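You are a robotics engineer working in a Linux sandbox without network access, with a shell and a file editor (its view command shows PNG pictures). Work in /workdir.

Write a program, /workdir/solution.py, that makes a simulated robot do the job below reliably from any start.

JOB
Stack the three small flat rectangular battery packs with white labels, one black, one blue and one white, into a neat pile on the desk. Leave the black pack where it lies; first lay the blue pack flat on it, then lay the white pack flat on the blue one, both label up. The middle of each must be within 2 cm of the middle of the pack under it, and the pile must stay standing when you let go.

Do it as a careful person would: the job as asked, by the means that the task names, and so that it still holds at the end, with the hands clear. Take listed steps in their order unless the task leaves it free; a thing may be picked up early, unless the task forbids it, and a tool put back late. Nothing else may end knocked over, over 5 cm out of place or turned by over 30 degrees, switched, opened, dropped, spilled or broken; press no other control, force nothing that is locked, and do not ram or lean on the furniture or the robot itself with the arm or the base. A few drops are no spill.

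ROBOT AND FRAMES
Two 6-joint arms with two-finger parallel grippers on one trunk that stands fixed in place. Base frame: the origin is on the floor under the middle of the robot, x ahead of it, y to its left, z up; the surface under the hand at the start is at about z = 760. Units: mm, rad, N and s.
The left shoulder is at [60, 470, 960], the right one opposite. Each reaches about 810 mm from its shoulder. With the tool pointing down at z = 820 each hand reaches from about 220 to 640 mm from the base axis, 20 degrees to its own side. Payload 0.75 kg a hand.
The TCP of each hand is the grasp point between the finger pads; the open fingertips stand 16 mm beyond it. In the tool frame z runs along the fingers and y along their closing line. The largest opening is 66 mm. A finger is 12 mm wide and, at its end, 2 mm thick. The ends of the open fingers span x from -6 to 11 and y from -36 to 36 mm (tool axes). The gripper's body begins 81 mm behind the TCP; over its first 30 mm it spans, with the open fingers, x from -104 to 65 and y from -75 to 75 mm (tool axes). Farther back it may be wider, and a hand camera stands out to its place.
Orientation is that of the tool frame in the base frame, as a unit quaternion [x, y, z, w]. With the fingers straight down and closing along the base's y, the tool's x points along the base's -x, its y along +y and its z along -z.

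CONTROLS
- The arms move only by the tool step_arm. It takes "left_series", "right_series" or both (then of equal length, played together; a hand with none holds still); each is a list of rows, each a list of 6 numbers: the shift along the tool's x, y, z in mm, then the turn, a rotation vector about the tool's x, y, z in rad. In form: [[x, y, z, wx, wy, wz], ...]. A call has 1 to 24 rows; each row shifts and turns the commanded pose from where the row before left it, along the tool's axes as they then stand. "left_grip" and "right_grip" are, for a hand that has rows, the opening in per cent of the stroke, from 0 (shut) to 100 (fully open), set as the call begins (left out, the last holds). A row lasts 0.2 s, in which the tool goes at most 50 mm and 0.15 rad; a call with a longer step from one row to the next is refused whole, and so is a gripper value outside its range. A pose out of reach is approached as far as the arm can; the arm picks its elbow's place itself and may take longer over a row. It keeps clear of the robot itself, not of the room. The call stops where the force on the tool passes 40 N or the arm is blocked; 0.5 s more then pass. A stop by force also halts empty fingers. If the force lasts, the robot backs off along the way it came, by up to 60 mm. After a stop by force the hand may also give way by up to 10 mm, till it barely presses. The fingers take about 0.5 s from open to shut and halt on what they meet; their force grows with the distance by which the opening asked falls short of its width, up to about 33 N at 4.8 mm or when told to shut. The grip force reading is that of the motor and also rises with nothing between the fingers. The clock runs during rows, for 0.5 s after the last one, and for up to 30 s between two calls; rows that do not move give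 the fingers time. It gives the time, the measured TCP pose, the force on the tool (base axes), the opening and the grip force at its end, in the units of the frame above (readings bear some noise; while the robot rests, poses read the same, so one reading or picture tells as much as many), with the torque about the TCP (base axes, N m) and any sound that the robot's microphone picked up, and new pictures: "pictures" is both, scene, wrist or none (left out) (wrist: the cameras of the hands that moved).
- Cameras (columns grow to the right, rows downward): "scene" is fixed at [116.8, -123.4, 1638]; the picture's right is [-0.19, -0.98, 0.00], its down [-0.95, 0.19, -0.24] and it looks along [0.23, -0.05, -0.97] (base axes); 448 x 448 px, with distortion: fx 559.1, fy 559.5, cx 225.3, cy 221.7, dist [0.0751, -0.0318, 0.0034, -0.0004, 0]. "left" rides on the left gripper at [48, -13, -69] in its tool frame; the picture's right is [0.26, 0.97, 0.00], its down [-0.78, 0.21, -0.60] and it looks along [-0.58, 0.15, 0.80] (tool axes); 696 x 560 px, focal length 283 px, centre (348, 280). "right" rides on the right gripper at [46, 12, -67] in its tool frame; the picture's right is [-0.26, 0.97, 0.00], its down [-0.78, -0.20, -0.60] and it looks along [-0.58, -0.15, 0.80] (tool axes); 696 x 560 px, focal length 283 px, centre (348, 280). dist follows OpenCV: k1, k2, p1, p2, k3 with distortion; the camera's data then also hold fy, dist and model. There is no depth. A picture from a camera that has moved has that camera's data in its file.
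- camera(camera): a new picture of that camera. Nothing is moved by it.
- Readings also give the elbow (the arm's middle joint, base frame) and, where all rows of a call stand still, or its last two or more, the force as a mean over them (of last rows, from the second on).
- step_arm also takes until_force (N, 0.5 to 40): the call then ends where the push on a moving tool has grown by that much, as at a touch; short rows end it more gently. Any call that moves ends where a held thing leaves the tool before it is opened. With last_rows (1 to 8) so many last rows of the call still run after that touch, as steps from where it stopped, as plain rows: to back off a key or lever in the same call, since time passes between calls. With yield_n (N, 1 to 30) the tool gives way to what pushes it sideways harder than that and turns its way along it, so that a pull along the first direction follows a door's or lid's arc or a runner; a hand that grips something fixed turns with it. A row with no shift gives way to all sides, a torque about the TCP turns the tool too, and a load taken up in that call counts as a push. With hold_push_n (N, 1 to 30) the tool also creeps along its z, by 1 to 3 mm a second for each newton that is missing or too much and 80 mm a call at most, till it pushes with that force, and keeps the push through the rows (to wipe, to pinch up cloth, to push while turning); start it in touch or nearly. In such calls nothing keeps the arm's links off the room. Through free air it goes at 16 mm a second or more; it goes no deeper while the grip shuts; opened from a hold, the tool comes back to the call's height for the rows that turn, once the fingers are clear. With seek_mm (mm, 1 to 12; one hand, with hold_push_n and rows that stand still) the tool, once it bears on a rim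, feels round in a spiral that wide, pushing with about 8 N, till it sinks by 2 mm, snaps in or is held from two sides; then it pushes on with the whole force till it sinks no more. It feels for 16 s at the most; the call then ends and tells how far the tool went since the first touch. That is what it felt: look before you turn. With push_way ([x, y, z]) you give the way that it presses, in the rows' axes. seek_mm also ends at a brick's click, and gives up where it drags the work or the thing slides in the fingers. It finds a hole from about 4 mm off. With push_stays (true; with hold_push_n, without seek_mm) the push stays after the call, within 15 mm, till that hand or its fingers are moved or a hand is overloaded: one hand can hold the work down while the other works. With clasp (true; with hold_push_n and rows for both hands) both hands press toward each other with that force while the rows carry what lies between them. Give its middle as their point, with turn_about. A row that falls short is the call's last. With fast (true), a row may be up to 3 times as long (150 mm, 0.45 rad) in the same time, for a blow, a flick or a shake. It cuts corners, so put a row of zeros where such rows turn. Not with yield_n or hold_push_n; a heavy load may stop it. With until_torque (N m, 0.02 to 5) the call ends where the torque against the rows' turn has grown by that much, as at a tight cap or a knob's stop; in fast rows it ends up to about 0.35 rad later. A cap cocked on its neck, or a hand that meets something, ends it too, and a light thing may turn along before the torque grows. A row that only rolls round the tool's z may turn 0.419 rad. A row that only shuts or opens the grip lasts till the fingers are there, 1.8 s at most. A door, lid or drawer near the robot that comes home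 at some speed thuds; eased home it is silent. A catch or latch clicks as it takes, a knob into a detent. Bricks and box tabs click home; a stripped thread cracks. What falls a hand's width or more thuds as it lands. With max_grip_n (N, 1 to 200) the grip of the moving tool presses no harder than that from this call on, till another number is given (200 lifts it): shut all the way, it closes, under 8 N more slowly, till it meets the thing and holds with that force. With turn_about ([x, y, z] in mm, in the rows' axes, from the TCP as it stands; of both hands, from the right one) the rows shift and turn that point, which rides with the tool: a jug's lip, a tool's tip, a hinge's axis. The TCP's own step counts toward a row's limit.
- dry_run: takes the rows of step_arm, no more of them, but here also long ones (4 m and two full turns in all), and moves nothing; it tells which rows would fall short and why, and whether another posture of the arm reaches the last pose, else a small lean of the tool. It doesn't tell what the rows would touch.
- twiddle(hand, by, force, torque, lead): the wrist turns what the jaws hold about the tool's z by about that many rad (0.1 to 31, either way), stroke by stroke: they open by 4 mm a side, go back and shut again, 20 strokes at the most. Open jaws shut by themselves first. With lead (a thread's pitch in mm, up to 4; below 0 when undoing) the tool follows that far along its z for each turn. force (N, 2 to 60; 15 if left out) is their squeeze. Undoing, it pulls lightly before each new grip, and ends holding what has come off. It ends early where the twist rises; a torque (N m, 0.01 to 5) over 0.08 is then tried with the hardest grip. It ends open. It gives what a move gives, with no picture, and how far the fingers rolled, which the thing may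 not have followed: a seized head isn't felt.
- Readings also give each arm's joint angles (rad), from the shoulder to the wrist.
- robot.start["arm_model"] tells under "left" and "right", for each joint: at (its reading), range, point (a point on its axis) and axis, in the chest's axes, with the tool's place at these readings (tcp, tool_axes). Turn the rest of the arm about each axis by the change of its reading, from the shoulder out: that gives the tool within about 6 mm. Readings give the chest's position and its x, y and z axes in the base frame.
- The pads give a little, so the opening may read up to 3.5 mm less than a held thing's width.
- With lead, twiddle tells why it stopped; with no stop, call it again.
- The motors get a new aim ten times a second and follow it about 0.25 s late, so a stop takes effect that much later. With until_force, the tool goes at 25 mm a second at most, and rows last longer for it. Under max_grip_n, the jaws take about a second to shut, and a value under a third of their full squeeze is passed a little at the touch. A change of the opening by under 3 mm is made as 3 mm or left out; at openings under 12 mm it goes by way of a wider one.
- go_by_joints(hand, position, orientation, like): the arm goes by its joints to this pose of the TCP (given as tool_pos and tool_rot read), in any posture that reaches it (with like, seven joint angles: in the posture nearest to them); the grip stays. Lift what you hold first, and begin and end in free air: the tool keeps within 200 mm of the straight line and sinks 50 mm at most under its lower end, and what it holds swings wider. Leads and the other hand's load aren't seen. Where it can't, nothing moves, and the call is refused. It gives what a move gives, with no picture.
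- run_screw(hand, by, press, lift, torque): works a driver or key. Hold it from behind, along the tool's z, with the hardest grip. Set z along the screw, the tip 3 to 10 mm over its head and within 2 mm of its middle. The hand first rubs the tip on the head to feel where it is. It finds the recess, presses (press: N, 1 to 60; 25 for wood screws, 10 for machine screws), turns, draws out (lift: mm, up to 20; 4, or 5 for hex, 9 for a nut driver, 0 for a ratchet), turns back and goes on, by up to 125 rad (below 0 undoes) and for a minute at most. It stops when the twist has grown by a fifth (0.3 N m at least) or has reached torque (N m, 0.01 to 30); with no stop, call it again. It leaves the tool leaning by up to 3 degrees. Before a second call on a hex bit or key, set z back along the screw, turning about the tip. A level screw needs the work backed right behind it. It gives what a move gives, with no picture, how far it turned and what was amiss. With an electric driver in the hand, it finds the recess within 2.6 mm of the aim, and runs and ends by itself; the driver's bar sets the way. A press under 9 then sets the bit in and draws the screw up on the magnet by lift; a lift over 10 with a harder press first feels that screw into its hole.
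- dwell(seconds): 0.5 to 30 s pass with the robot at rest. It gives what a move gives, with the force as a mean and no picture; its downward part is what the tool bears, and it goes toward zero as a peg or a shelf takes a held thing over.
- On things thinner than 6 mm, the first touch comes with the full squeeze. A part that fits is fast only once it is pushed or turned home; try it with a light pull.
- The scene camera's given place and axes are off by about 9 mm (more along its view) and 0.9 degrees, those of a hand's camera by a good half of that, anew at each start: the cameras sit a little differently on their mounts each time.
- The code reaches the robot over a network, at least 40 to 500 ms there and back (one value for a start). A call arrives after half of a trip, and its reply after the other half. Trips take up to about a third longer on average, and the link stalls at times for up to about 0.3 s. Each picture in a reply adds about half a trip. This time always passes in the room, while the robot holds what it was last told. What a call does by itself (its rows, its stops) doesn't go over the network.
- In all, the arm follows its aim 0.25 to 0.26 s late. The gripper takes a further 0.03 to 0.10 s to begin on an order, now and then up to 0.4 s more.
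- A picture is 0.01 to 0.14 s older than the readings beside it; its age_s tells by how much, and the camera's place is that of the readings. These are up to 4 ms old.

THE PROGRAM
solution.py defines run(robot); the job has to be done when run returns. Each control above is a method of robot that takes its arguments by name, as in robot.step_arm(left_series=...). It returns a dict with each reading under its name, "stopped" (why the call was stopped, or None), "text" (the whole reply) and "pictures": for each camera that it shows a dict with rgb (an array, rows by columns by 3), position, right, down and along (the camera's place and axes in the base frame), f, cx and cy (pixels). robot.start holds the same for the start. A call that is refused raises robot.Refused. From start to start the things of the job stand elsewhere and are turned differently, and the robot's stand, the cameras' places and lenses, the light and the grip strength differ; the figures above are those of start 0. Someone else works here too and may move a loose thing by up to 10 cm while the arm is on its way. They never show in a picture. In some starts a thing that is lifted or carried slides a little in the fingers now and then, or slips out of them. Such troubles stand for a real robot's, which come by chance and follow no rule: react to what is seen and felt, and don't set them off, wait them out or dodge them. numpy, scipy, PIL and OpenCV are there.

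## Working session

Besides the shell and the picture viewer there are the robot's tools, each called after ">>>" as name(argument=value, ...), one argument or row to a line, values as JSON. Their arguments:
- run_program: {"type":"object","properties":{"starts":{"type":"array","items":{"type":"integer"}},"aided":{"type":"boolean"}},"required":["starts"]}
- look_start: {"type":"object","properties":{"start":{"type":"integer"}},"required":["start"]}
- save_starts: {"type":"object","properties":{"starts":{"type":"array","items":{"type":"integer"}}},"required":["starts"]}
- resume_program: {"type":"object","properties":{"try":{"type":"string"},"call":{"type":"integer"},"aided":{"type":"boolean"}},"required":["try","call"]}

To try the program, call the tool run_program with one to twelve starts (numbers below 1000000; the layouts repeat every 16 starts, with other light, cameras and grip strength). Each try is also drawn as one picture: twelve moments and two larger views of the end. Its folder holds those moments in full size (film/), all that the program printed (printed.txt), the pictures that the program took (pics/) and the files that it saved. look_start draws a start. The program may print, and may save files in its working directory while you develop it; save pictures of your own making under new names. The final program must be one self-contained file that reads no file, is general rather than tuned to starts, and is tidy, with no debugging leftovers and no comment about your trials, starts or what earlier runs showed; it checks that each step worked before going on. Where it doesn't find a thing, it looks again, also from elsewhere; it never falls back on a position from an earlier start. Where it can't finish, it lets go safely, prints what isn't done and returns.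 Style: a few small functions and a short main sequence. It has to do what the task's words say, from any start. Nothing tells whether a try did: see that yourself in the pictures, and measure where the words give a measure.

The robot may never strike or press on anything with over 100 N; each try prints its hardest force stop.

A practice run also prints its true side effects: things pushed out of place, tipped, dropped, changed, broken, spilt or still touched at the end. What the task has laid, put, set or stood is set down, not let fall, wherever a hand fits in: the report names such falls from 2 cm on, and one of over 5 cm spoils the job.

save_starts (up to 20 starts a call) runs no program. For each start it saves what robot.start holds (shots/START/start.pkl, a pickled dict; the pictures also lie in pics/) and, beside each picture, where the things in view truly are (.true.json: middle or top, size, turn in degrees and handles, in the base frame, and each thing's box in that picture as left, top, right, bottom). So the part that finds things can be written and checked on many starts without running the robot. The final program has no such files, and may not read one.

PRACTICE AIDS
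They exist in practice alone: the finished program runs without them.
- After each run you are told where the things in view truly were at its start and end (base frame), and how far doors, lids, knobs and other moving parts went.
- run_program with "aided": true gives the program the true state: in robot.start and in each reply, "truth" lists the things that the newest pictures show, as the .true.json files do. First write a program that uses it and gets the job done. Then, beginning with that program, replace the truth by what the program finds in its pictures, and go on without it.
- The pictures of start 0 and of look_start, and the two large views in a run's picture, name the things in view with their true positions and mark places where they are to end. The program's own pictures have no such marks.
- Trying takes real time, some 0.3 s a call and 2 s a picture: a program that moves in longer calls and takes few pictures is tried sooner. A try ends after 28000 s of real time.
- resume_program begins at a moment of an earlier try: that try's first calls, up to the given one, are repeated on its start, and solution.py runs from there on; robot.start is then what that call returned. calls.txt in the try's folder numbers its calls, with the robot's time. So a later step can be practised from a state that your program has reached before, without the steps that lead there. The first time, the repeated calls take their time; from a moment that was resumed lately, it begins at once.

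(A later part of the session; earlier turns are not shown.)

```bash
cd /workdir && ls -la . dev runs && cat dev/arm0.py && cat solution.py | tail -80
```

```text
.:
total 36
drwxr-xr-x  7 agent agent 4096 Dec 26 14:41 .
drwxr-xr-x 22 root  root  4096 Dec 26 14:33 ..
drwxr-xr-x  2 agent agent 4096 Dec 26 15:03 dev
drwxr-xr-x  2 agent agent 4096 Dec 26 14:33 pics
drwxr-xr-x  6 agent agent 4096 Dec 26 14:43 runs
drwxr-xr-x 62 agent agent 4096 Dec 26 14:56 shots
-rw-r--r--  1 agent agent 4360 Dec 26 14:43 solution.py
drwxr-xr-x  3 agent agent 4096 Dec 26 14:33 start0

dev:
total 304700
drwxr-xr-x 2 agent agent      4096 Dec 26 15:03 .
drwxr-xr-x 7 agent agent      4096 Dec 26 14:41 ..
-rw-r--r-- 1 agent agent      3031 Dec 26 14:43 arm0.py
-rw-r--r-- 1 agent agent      2209 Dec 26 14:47 build.py
-rw-r--r-- 1 agent agent      1775 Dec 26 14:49 build2.py
-rw-r--r-- 1 agent agent      2210 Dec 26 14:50 build3.py
-rw-r--r-- 1 agent agent      1158 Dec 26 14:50 build4.py
-rw-r--r-- 1 agent agent      3351 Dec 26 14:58 fing.py
-rw-r--r-- 1 agent agent      1317 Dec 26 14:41 kin.py
-rw-r--r-- 1 agent agent      3647 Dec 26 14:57 label.txt
-rw-r--r-- 1 agent agent 113987052 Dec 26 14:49 obs0.pkl
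-rw-r--r-- 1 agent agent 100421931 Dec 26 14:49 obs1.pkl
-rw-r--r-- 1 agent agent  97532706 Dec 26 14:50 obs2.pkl
-rw-r--r-- 1 agent agent      5541 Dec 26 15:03 p_vision.py
-rw-r--r-- 1 agent agent       639 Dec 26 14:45 sheet.py
-rw-r--r-- 1 agent agent      1661 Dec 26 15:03 t_find.py
-rw-r--r-- 1 agent agent       965 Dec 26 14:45 tmpl.py
-rw-r--r-- 1 agent agent      1893 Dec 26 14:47 vis0.py

runs:
total 24
drwxr-xr-x 6 agent agent 4096 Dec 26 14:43 .
drwxr-xr-x 7 agent agent 4096 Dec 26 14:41 ..
drwxr-xr-x 4 agent agent 4096 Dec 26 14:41 002_start0
drwxr-xr-x 4 agent agent 4096 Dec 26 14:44 003_start0
drwxr-xr-x 4 agent agent 4096 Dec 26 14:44 003_start12
drwxr-xr-x 4 agent agent 4096 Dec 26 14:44 003_start3
import numpy as np, pickle
from scipy.spatial.transform import Rotation as Ro
np.set_printoptions(precision=1,suppress=True,linewidth=200)
LOG=[]
J=[0,1,3,4,5,6]
def frame(R,p):
    T=np.eye(4); T[:3,:3]=R; T[:3,3]=p; return T
def rot(v): return Ro.from_rotvec(v).as_matrix()
def rotvec(R): return Ro.from_matrix(R).as_rotvec()
def down(p,yaw): return frame(rot([0,0,yaw])@np.diag([-1.,1,-1]),p)
class Arm:
    def __init__(s,robot,h):
        s.robot=robot; s.h=h; start=robot.start
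        m=start['arm_model'][h]; c=np.array(start['chest position'])
        s.at=np.array(m['at'])[J]; s.p=np.array(m['point'])[J]+c; s.a=np.array(m['axis'])[J]; s.a/=np.linalg.norm(s.a,axis=1)[:,None]
        s.T0=frame(Ro.from_matrix(np.array(m['tool_axes']).T).as_matrix(),np.array(m['tcp'])+c)
        s.q=s.at.copy(); s.read(start); s.qc=s.q.copy(); s.lo=np.zeros(6); s.hi=np.zeros(6)
    def read(s,r):
        s.r=r; s.T=frame(Ro.from_quat(r[s.h+'_tool_rot']).as_matrix(),r[s.h+'_tool_pos']); s.q=s.ik(s.T,np.array(r[s.h+'_joint angles'])[J])
    def fk(s,q,jac=False):
        T=np.eye(4); A=[];P=[]
        for a,p,d in zip(s.a,s.p,q-s.at):
            A.append(T[:3,:3]@a); P.append(T[:3,:3]@p+T[:3,3])
            R=rot(a*d); T=T@frame(R,p-R@p)
        T=T@s.T0
        if jac: return T,np.vstack([np.cross(A,T[:3,3]-np.array(P)).T,np.array(A).T])
        return T
    def ik(s,G,q):
        q=q.copy()
        for i in range(30):
            T,Jm=s.fk(q,True)
            d=np.linalg.solve(Jm,np.r_[G[:3,3]-T[:3,3],rotvec(G[:3,:3]@T[:3,:3].T)]); q+=d*min(1,.3/(np.abs(d).max()+1e-12))
            if np.abs(d).max()<1e-6: break
        return q
    def move(s,G,tag='',v=30,**kw):
        A=s.T; rv=rotvec(G[:3,:3]@A[:3,:3].T); d=G[:3,3]-A[:3,3]
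        n=int(max(2,np.ceil(np.linalg.norm(d)/v),np.ceil(np.linalg.norm(rv)/.12)))
        q=s.q.copy(); qc=s.qc.copy(); C=s.fk(qc); rows=[]; q0=q.copy(); lead=qc-q
        for i in range(1,n+1):
            qn=s.ik(frame(rot(rv*i/n)@A[:3,:3],A[:3,3]+d*i/n),q); dq=qn-q
            lead=np.where(dq>.002/n,s.hi,np.where(dq<-.002/n,s.lo,lead))
            q=qn; qc=q+lead; N=s.fk(qc)
            for k in (0,1) if np.linalg.norm(N[:3,3]-C[:3,3])>48 else (1,):
                H=N if k else frame(C[:3,:3]@rot(rotvec(C[:3,:3].T@N[:3,:3])/2),(C[:3,3]+N[:3,3])/2)
                D=np.linalg.inv(C)@H; rows.append([*map(float,D[:3,3]),*map(float,rotvec(D[:3,:3]))]); C=H
        while len(rows)>23:
            s.robot.step_arm(**{s.h+'_series':rows[:23]}); rows=rows[23:]
        r=s.robot.step_arm(**{s.h+'_series':rows+[[0]*6]},**kw)
        s.qc=qc; s.read(r); lead=qc-s.q; moved=s.q-q0
        s.hi=np.where((moved>.004)&(dq>0),lead,np.maximum(s.hi,lead)); s.lo=np.where((moved<-.004)&(dq<0),lead,np.minimum(s.lo,lead))
        print(s.h[0],f'{tag:8s}','t',r['time_s'],'d',d,'err',s.T[:3,3]-G[:3,3],'rot',np.degrees(rotvec(s.T[:3,:3]@G[:3,:3].T)),'lo',s.lo*1e3,'hi',s.hi*1e3,'F',r[s.h+'_force'],'w',r[s.h+'_width'],r['stopped'])
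        LOG.append((s.h,tag,G.copy(),r))
        return r
import numpy as np, pickle
from scipy.spatial.transform import Rotation as Ro
np.set_printoptions(precision=1,suppress=True,linewidth=200)
LOG=[]
J=[0,1,3,4,5,6]
def frame(R,p):
    T=np.eye(4); T[:3,:3]=R; T[:3,3]=p; return T
def rot(v): return Ro.from_rotvec(v).as_matrix()
def rotvec(R): return Ro.from_matrix(R).as_rotvec()
def down(p,yaw): return frame(rot([0,0,yaw])@np.diag([-1.,1,-1]),p)
class Arm:
    def __init__(s,robot,h):
        s.robot=robot; s.h=h; start=robot.start
        m=start['arm_model'][h]; c=np.array(start['chest position'])
        s.at=np.array(m['at'])[J]; s.p=np.array(m['point'])[J]+c; s.a=np.array(m['axis'])[J]; s.a/=np.linalg.norm(s.a,axis=1)[:,None]
        s.T0=frame(Ro.from_matrix(np.array(m['tool_axes']).T).as_matrix(),np.array(m['tcp'])+c)
        s.q=s.at.copy(); s.read(start); s.qc=s.q.copy(); s.lo=np.zeros(6); s.hi=np.zeros(6)
    def read(s,r):
        s.r=r; s.T=frame(Ro.from_quat(r[s.h+'_tool_rot']).as_matrix(),r[s.h+'_tool_pos']); s.q=s.ik(s.T,np.array(r[s.h+'_joint angles'])[J])
    def fk(s,q,jac=False):
        T=np.eye(4); A=[];P=[]
        for a,p,d in zip(s.a,s.p,q-s.at):
            A.append(T[:3,:3]@a); P.append(T[:3,:3]@p+T[:3,3])
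            R=rot(a*d); T=T@frame(R,p-R@p)
        T=T@s.T0
        if jac: return T,np.vstack([np.cross(A,T[:3,3]-np.array(P)).T,np.array(A).T])
        return T
    def ik(s,G,q):
        q=q.copy()
        for i in range(30):
            T,Jm=s.fk(q,True)
            d=np.linalg.solve(Jm,np.r_[G[:3,3]-T[:3,3],rotvec(G[:3,:3]@T[:3,:3].T)]); q+=d*min(1,.3/(np.abs(d).max()+1e-12))
            if np.abs(d).max()<1e-6: break
        return q
    def move(s,G,tag='',v=30,**kw):
        A=s.T; rv=rotvec(G[:3,:3]@A[:3,:3].T); d=G[:3,3]-A[:3,3]
        n=int(max(2,np.ceil(np.linalg.norm(d)/v),np.ceil(np.linalg.norm(rv)/.12)))
        q=s.q.copy(); qc=s.qc.copy(); C=s.fk(qc); rows=[]; q0=q.copy(); lead=qc-q
        for i in range(1,n+1):
            qn=s.ik(frame(rot(rv*i/n)@A[:3,:3],A[:3,3]+d*i/n),q); dq=qn-q
            lead=np.where(dq>.002/n,s.hi,np.where(dq<-.002/n,s.lo,lead))
            q=qn; qc=q+lead; N=s.fk(qc)
            for k in (0,1) if np.linalg.norm(N[:3,3]-C[:3,3])>48 else (1,):
                H=N if k else frame(C[:3,:3]@rot(rotvec(C[:3,:3].T@N[:3,:3])/2),(C[:3,3]+N[:3,3])/2)
                D=np.linalg.inv(C)@H; rows.append([*map(float,D[:3,3]),*map(float,rotvec(D[:3,:3]))]); C=H
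        while len(rows)>23:
            s.robot.step_arm(**{s.h+'_series':rows[:23]}); rows=rows[23:]
        r=s.robot.step_arm(**{s.h+'_series':rows+[[0]*6]},**kw)
        s.qc=qc; s.read(r); lead=qc-s.q; moved=s.q-q0
        s.hi=np.where((moved>.004)&(dq>0),lead,np.maximum(s.hi,lead)); s.lo=np.where((moved<-.004)&(dq<0),lead,np.minimum(s.lo,lead))
        print(s.h[0],f'{tag:8s}','t',r['time_s'],'d',d,'err',s.T[:3,3]-G[:3,3],'rot',np.degrees(rotvec(s.T[:3,:3]@G[:3,:3].T)),'lo',s.lo*1e3,'hi',s.hi*1e3,'F',r[s.h+'_force'],'w',r[s.h+'_width'],r['stopped'])
        LOG.append((s.h,tag,G.copy(),r))
        return r
def run(robot):
    r=robot.start
    tr={o['name'].split()[0]:o for o in r['truth'] if 'cell pack' in o['name']}
    arms={h:Arm(robot,h) for h in ['left','right']}
    home={h:a.T.copy() for h,a in arms.items()}
    for h,a in arms.items():
        T=down([300,330 if h=='left' else -330,950],0); a.move(T,'park'); home[h]=T
    rng=np.random.default_rng(0)
    for name,b in tr.items():
        c=np.array(b['centre']); h='left' if c[1]>-10 else 'right'; a=arms[h]
        if np.linalg.norm(c[:2]-a.p[1][:2])>570: continue
        yaw=(np.radians(b['yaw'])+np.pi/2)%np.pi-np.pi/2
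        def at(z,dx=0,dy=0,dyaw=0):
            T=down([c[0],c[1],z],yaw+dyaw); T[:3,3]+=T[:3,:3]@[dx,dy,0]; return T
        a.move(at(900),name,pictures='both')
        a.move(at(850,-15,10,.5),name,pictures='wrist')
        a.move(at(830,10,-10,-.5),name,pictures='wrist')
        a.move(at(815,-20,0),name,pictures='wrist')
        a.move(at(800),name,pictures='wrist')
        for i in range(4): a.move(at(800+rng.normal()*3,rng.normal()*3,rng.normal()*3),name,pictures='wrist')
        a.move(at(860),name,pictures='wrist')
        if name!='black':
            for g in (70,40,10): a.move(a.T,'grip',pictures='wrist',**{h+'_grip':g})
        a.move(home[h],'park',**{h+'_grip':100})
    pickle.dump((robot.start,LOG),open('log.pkl','wb'))
```

```bash
cd /workdir && cat dev/p_vision.py && cat dev/t_find.py && cat dev/fing.py && cat dev/label.txt && cat dev/sheet.py
```

```text
# ---------------------------------------------------------------- geometry

def rot(vector):
    return cv2.Rodrigues(np.array(vector, float))[0]


def rotvec(matrix):
    return Rotation.from_matrix(matrix).as_rotvec()


def pose(place=(0, 0, 0), turn=(0, 0, 0)):
    """A 4 x 4 pose from a place and a rotation vector or matrix."""
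    out = np.eye(4)
    out[:3, :3] = turn if np.ndim(turn) == 2 else rot(turn)
    out[:3, 3] = place
    return out


def raised(frame, height):
    return pose((0, 0, height)) @ frame


def yaw_of(frame):
    return np.arctan2(frame[1, 0], frame[0, 0])


def flattened(frame):
    return pose(frame[:3, 3], (0, 0, yaw_of(frame)))


def tilt_of(frame):
    return np.degrees(np.arccos(np.clip(frame[2, 2], -1, 1)))


def apart(a, b):
    return norm(a[:2, 3] - b[:2, 3])


# ---------------------------------------------------------------- pictures

def blur(image, sigma):
    return cv2.GaussianBlur(image, (0, 0), sigma, borderType=cv2.BORDER_REFLECT)


def camera_pose(picture):
    axes = np.array([picture["right"], picture["down"], picture["along"]]).T
    return pose(picture["position"], Rotation.from_matrix(axes).as_matrix())


def project(picture, points):
    """Pixels of points that are given in the camera's frame."""
    depth = np.maximum(points[..., 2], 1e-3)
    x, y = (np.clip(points[..., i] / depth, -2, 2) for i in (0, 1))
    if picture.get("dist") is not None:
        k1, k2, p1, p2, k3 = picture["dist"]
        r2 = np.minimum(x * x + y * y, 1)
        gain = 1 + r2 * (k1 + r2 * (k2 + r2 * k3))
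        x, y = (x * gain + 2 * p1 * x * y + p2 * (r2 + 2 * x * x),
                y * gain + 2 * p2 * x * y + p1 * (r2 + 2 * y * y))
    return np.stack([x * picture["f"] + picture["cx"],
                     y * picture.get("fy", picture["f"]) + picture["cy"]], -1).astype(np.float32)


def plane_view(picture, image, plane, size, scale):
    """What the image shows of a rectangle about a plane's origin (camera frame), seen square on."""
    x, y = ((np.arange(round(s * scale)) + 0.5) / scale - s / 2 for s in size)
    points = plane[:3, 3] + x[None, :, None] * plane[:3, 0] - y[:, None, None] * plane[:3, 1]
    return cv2.remap(image, project(picture, points), None, cv2.INTER_LINEAR)


def pack_template(name, pixel):
    """A pack on wood at 1 px/mm, in the colour channel that shows it best."""
    body, wood = (0.9, 0.65) if name == "white" else (0.2, 0.85)
    face = np.full((76, 151), wood, np.float32)
    face[8:-8, 8:-8] = body
    face[15:-15, 25:-25] = 1
    face[19:-19, 29:-29] = PRINT
    return cv2.resize(blur(face, PRINT_SCALE * np.hypot(0.5, 0.6 * pixel)), (60, 30), interpolation=cv2.INTER_AREA)


def likely_places(picture, name, plane, span):
    """(score, pose) of the best template matches in a square of a plane (camera frame)."""
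    pixel = norm(plane[:3, 3]) / picture["f"]
    channel = picture["rgb"][..., 2 if name == "white" else 0].astype(np.float32)
    view = plane_view(picture, blur(channel, max(0.3, 0.45 / pixel)), plane, (span, span), 1)
    template, middle, found = pack_template(name, pixel), (span - 1) / 2, []
    for degrees in range(0, 360, 10):
        turned = cv2.warpAffine(view, cv2.getRotationMatrix2D((middle, middle), -degrees, 1), view.shape)
        match = cv2.matchTemplate(turned + 2 * DITHER[:span, :span], template, cv2.TM_CCOEFF_NORMED)
        for row, col in np.argwhere((match > 0.5) & (match == cv2.dilate(match, np.ones((21, 21))))):
            shift = pose((col + 29.5 - middle, middle - row - 14.5, 0))
            found.append((match[row, col], plane @ pose(turn=(0, 0, np.radians(degrees))) @ shift))
    return sorted(found, key=lambda item: -item[0])


def colour_of(picture, pack):
    """Name of the pack at this pose (camera frame), from its rim's colour against its label's."""
    view = plane_view(picture, picture["rgb"], pack, (50, 14), 1) + 5.0
    rim = np.median(np.hstack([view[:, :3], view[:, -3:]]), axis=(0, 1))
    red, _, blue = rim / np.percentile(view[:, 6:-6], 75, axis=(0, 1))
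    return "white" if red > 0.7 else "blue" if blue > 1.4 * red else "black"


def fit_print(picture, pack):
    """Refine a pack's pose (camera frame) on its label's print; returns the correlation and the pose."""
    grey = picture["rgb"].mean(2, dtype=np.float32)
    size, units = np.array(PRINT.shape[::-1]) / PRINT_SCALE, np.diag([0.15, 0.15, 0.5, 0.02, 0.02, 0.008])

    def pattern(image, sigma):
        image = blur(image + 1e-3, sigma * PRINT_SCALE)
        image = (image / blur(image, 3 * PRINT_SCALE)).ravel()
        return (image - image.mean()) / (norm(image - image.mean()) + 1e-6)

    def moved(by):
        ray = pack[:3, 3] / norm(pack[:3, 3])
        return pose(pack[:3, 3] + pack[:3, :2] @ by[:2] + ray * by[2], pack[:3, :3] @ rot(by[3:]))

    def seen(by):
        return pattern(plane_view(picture, grey, moved(by), size, PRINT_SCALE), sigma)

    for sigma, damping in ((1.4, 3e-3), (0.8, 1e-3), (0.35, 1e-4)):
        wanted = pattern(PRINT, np.hypot(sigma, 0.7 * norm(pack[:3, 3]) / picture["f"]))
        for _ in range(10):
            slope = np.array([seen(unit) - seen(-unit) for unit in units]) / 2
            step = np.linalg.solve(slope @ slope.T + damping * np.diag([.01, .01, .1, 1, 1, .01]),
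                                   slope @ (wanted - seen(np.zeros(6))))
            pack = moved(step @ units * 6 / max(6, np.abs(step).max()))
            if np.abs(step).max() < 0.1 * sigma:
                break
    return seen(np.zeros(6)) @ wanted, pack
import numpy as np, cv2, pickle, json, time, sys
from numpy.linalg import norm, inv
from scipy.spatial.transform import Rotation
np.set_printoptions(precision=1,suppress=True,linewidth=220)
cv2.setNumThreads(1)
PRINT=1-.093*np.array([[' .:-=+*#%@'.index(c) for c in r[1:-1]] for r in open('dev/label.txt').read().split('\n')],np.float32); PRINT_SCALE=2.5
DITHER=np.random.default_rng(0).normal(size=(1200,1200)).astype(np.float32)
exec(open('dev/p_vision.py').read())
def truth(i):
    T={}
    for c in ['scene','left','right']:
        for o in json.load(open(f'shots/{i}/pics/000_{c}.true.json'))['things']:
            if 'cell pack' in o['name']: T[o['name'].split()[0]]=pose(np.array(o['centre'])+[0,0,5],(0,0,np.radians(o['yaw'])))
    return T
if __name__=='__main__':
  for i in range(int(sys.argv[1]),int(sys.argv[2])):
    s=pickle.load(open(f'shots/{i}/start.pkl','rb')); T=truth(i)
    p=s['pictures']['scene']; C=camera_pose(p); t0=time.time(); out=f'{i:2d} '
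    for name in ['black','blue','white']:
        c=likely_places(p,name,inv(C)@pose((400,0,770)),800); tr=None; fa=None; n=0
        for k,(sc,P) in enumerate(c):
            W=C@P
            if colour_of(p,P)!=name: continue
            if apart(W,T[name])<35:
                if tr is None: tr=(sc,fit_print(p,P)[0],apart(W,T[name]),np.degrees(yaw_of(inv(T[name])@W)))
            elif n<3:
                n+=1; f=fit_print(p,P)[0]
                fa=(max(fa[0],sc),max(fa[1],f)) if fa else (sc,f)
        out+=f'| {name} '+('%.2f %.2f d%2.0f a%4.0f'%tr if tr else '     NONE          ')+(' false %.2f %.2f '%fa if fa else ' '*17)
    print(out,'%.1fs'%(time.time()-t0),flush=True)
import sys; sys.path.insert(0,'/workdir/dev')
from vis0 import *
from scipy.optimize import least_squares
NOM={h:frame(Ro.from_matrix(np.array([[.2555*s,.9668,0],[-.776,.205*s,-.5966],[-.577,.153*s,.8023]]).T).as_matrix(),[48,-13*s,-68.6]) for h,s in (('left',1),('right',-1))}
def outline(m,h):
    hw,th,ax,ay,bx,th2=m; E=[]
    for s in (-1,1):
        y=33; t=th if s==(-1 if h=='left' else 1) else th2
        E+=[([hw+ax*14,s*(y+t+ay*14),2],[hw,s*(y+t),16],s),([hw,s*y,16],[-hw,s*y,16],s),([-hw,s*y,16],[-hw-bx*14,s*y,2],s)]
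    return E
def points(m,h,p,X,t,n=12):
    P=[];N=[]
    for a,b,s in outline(m,h):
        Q=np.linspace(a,b,n+2)[1:-1]; u=proj(p,(Q-X[:3,3]-t[:,None])@X[:3,:3]); d=u[:,-1]-u[:,0]; d/=np.linalg.norm(d,axis=1)[:,None]
        P.append(u); N.append(np.repeat((np.c_[d[:,1],-d[:,0]]*-s)[:,None],n,1))
    return np.concatenate(P,1),np.concatenate(N,1)
def search(m,h,p,X,g):
    t=np.zeros(3)
    for step,half,sig in ((1,12,1.5),(.25,6,1)):
        gs=blur(g,sig); ax=np.arange(-half,half+1)*step
        T=t+np.stack(np.meshgrid(ax,ax,ax),-1).reshape(-1,3)
        P,N=points(m,h,p,X,T); f=lambda u:cv2.remap(gs,u.astype(np.float32),None,cv2.INTER_LINEAR)
        o,i=f(P+N*sig),f(P-N*sig); c=((o-i)/(o+i+20)).mean(1); t=T[c.argmax()]
    return t,c.max()
if __name__=='__main__':
    m=np.array([5,2,.19,.43,.12,2]); data=[]
    for i in range(60):
        s=pickle.load(open(f'shots/{i}/start.pkl','rb'))
        for h in ['left','right']:
            p=s['pictures'][h]; data.append([h,p,p['rgb'].astype(np.float32).mean(2),None,None])
    for it in range(2):
        use=[]
        for d in data:
            h,p,g=d[:3]; t,c=search(m,h,p,NOM[h],g); d[3:]=t,c
            P,N=points(m,h,p,NOM[h],t[None]); P,N=P[0],N[0]; o=np.arange(-4,4.1,.25)
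            prof=cv2.remap(blur(g,.7),(P[:,None]+N[:,None]*o[:,None]).astype(np.float32),None,cv2.INTER_CUBIC)
            mid=(prof[:,:3].mean(1)+prof[:,-3:].mean(1))/2; ok=prof[:,-3:].mean(1)>prof[:,:3].mean(1)+60
            e=np.array([np.interp(mm,np.maximum.accumulate(pr),o) for mm,pr in zip(mid,prof)])
            if ok.mean()>.9: use.append((h,p,t,P+N*e[:,None],ok))
        def one(m,u,x):
            h,p,t,Q,ok=u; X=NOM[h].copy()
            P,N=points(m,h,p,X,x[None]); return ((Q-P[0])*N[0]).sum(1)*ok
        def allres(m):
            out=[]
            for u in use:
                t=u[2]; r=one(m,u,t); Jm=np.array([one(m,u,t+d)-r for d in np.eye(3)*.1]).T/.1
                out.append(r-Jm@np.linalg.lstsq(Jm,r,rcond=None)[0])
            return np.concatenate(out)
        r=least_squares(allres,m,loss='soft_l1',f_scale=.3,max_nfev=8); m=r.x; print(len(use),m.round(3),r.fun.std(),r.fun.reshape(len(use),6,-1).mean((0,2)),r.fun.reshape(len(use),6,-1).mean(2).std(0))
    for h in ['left','right']:
        T=np.array([d[3] for d in data if d[0]==h]); print(h,T.mean(0),T.std(0),T.min(0),T.max(0), np.sort([d[4] for d in data if d[0]==h])[:5])
    ims=[]
    for h,p,g,t,c in sorted(data,key=lambda d:d[4])[:12]:
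        im=cv2.resize((255*(p['rgb']/255.)**.5).astype(np.uint8),None,fx=2,fy=2)
        for u in points(m,h,p,NOM[h],t[None])[0][0]: cv2.circle(im,tuple(((u+.5)*2).astype(int)),1,(255,0,0),-1)
        ims.append(im[340:620,350:1050])
    cv2.imwrite('/tmp/f.png',np.vstack([np.hstack(ims[i:i+2]) for i in range(0,12,2)])[:,:,::-1])
|                                                                                             |
|                                                                                             |
|            .::       .:.                            ..                                      |
|   :-:      .--.      :-:                          .-===-.      .:------:     .-.      .-:   |
|   -+-       ..        .                          .==::-+-      .:::::-+-     .=-      :=:   |
|   -*-       ..        .    .::..   .. .:..       :=:   -=.           -=.      -=.     ==.   |
|   -*-      .--.      :=:  :=====:  -=--===.      ..    -=.          .=:       :=:    :=-    |
|   -*-      .+=.      :+: .+=:.:==. =*-..-+-           .=-           --.       .--.   -=.    |
|   -*-      .+=.      :+: -+:   -+: =+:  .==        .:-==.          :=:         :=:  .=-     |
|   -*-      .+=. .... :+: =+.   :+- -=.  .==.       .:-==:          -=.         .=-  :=:     |
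|   -*-      .+=..-==-.:+:.=+.   :+- -=   .==.          .-=.        .=-           -=. -=.     |
|   -*-      .+=. .... :+: =+.   :+: -=   .==.           :+:        :=.           :=::=:      |
|   -*-      .+=.      :+: -+:   -+: -=   .==.     :-.   :+:        -=.           .-===.      |
|   -*=..:....+=.      :+: .==..:==  -=.  .==.     :+-..:==. .-:   .==.            :+*-       |
|   :++====-:.=-.      :=:  :=====.  --   .--.      :=====:  :=:   .--             .-=:       |
|   ........  ..        .    ..::.   ..    ..        .::..    .     ..               .        |
|                                                                                             |
|                                                                                             |
|                                                                                             |
|                                                                                             |
|                                                                                .            |
|      .:::.       .::.       .:::.                                  ...       .==:           |
|    .-+###+-.   .=*##*-.    :+*#*+-                                :+*+-      :*#-           |
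|    -*%**#%*:  .+%#**##=   :*%#+*%*:                               =#@%+.     :*#-           |
|   .+%+:.-+*-  -##-..=%*:  =%*: :+%+.             ..     .        .+#*##-     :*#-           |
|   -##-   ...  =%*.  :##- .+%=   -%*:       .-=::-++-. :=+=:      -**-+#=.    :*#-.-=+=:     |
|  .=%*: ..    .+%+.  .*%= .*%=   -##-       .*%*++*%#+-=*#%*:    .=#=.-#*:    :*%+=+*##+:    |
|  .=%#==+*+:  .*%+.  .+%+.:#%-   :#%-       .*@#=::*@%+-:=#%=.   :*#- .*#-    :*%#-..=##-    |
|  .+%%#+*#%*- .*%+.  .+%+.-#%-   :#%=       .*@*:  =%%=  .*%+.   -#*.  =#+.   :*%+.  :*#=    |
|  .+@%+:.-*%+.:*%+.  .+%+.-#%-   :#%=       .*@+.  -##-  .+%+.  .+#+.  -#*:   :*#=   .+#=.   |
|  .+%#-   =%*:.+%+.  .+%+.:#%=   :#%-       .*%+.  -##:  .+%+.  :*%*===*%#-   :*#-   .+#=.   |
|  .=%#:   -%#:.+%+.  :*%= .*%=   -##-       .*%+.  -##:  .+%+.  -#@#####%%+.  :*#-   .+#=.   |
|  .-%#-   =%#: =%*.  :##- .+%=   =%*:       .*%+.  -##:  .+%+. .+%*-:---+#*:  :*#-   .+#=.   |
|   :*%+:.:*%+. -##- .=%*:  =%*: .+%+.       .*@+.  -##:  .+%+. :##-     :*#=  :*#-   .+#=.   |
|   .=#%*+#%#-  .+%#++##=.  :*%*+*%*-        .*%+.  -##:  .+%+..=%*:     .=%+. :*#-   .+#=.   |
|    .=*###*-.   :+###*=.    :+###*-.        .+*=.  -*+:  .=*=..=*=.      -*+: :++-   .=*=.   |
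|     .:--::.     .:-::       .:-:.          .::.   .::.   .:.  .:.       ..:.  ...    .:.    |
|                                                                                             |import sys,glob,cv2,numpy as np,os
run=sys.argv[1]; pat=sys.argv[2] if len(sys.argv)>2 else '*_[lr]*.png'; sc=float(sys.argv[3]) if len(sys.argv)>3 else .33
fs=sorted(glob.glob(f'/workdir/runs/{run}/pics/{pat}'))
if len(sys.argv)>4: fs=fs[int(sys.argv[4]):int(sys.argv[5])]
W,H=int(696*sc),int(560*sc); n=max(1,1400//W); ims=[]
for f in fs:
    im=cv2.resize(cv2.imread(f),(W,H),interpolation=cv2.INTER_AREA); cv2.putText(im,os.path.basename(f)[:-4],(3,14),0,.45,(0,255,0),1); ims.append(im)
while len(ims)%n: ims.append(np.zeros((H,W,3),np.uint8))
cv2.imwrite('/tmp/f.png',np.vstack([np.hstack(ims[i:i+n]) for i in range(0,len(ims),n)]))
```

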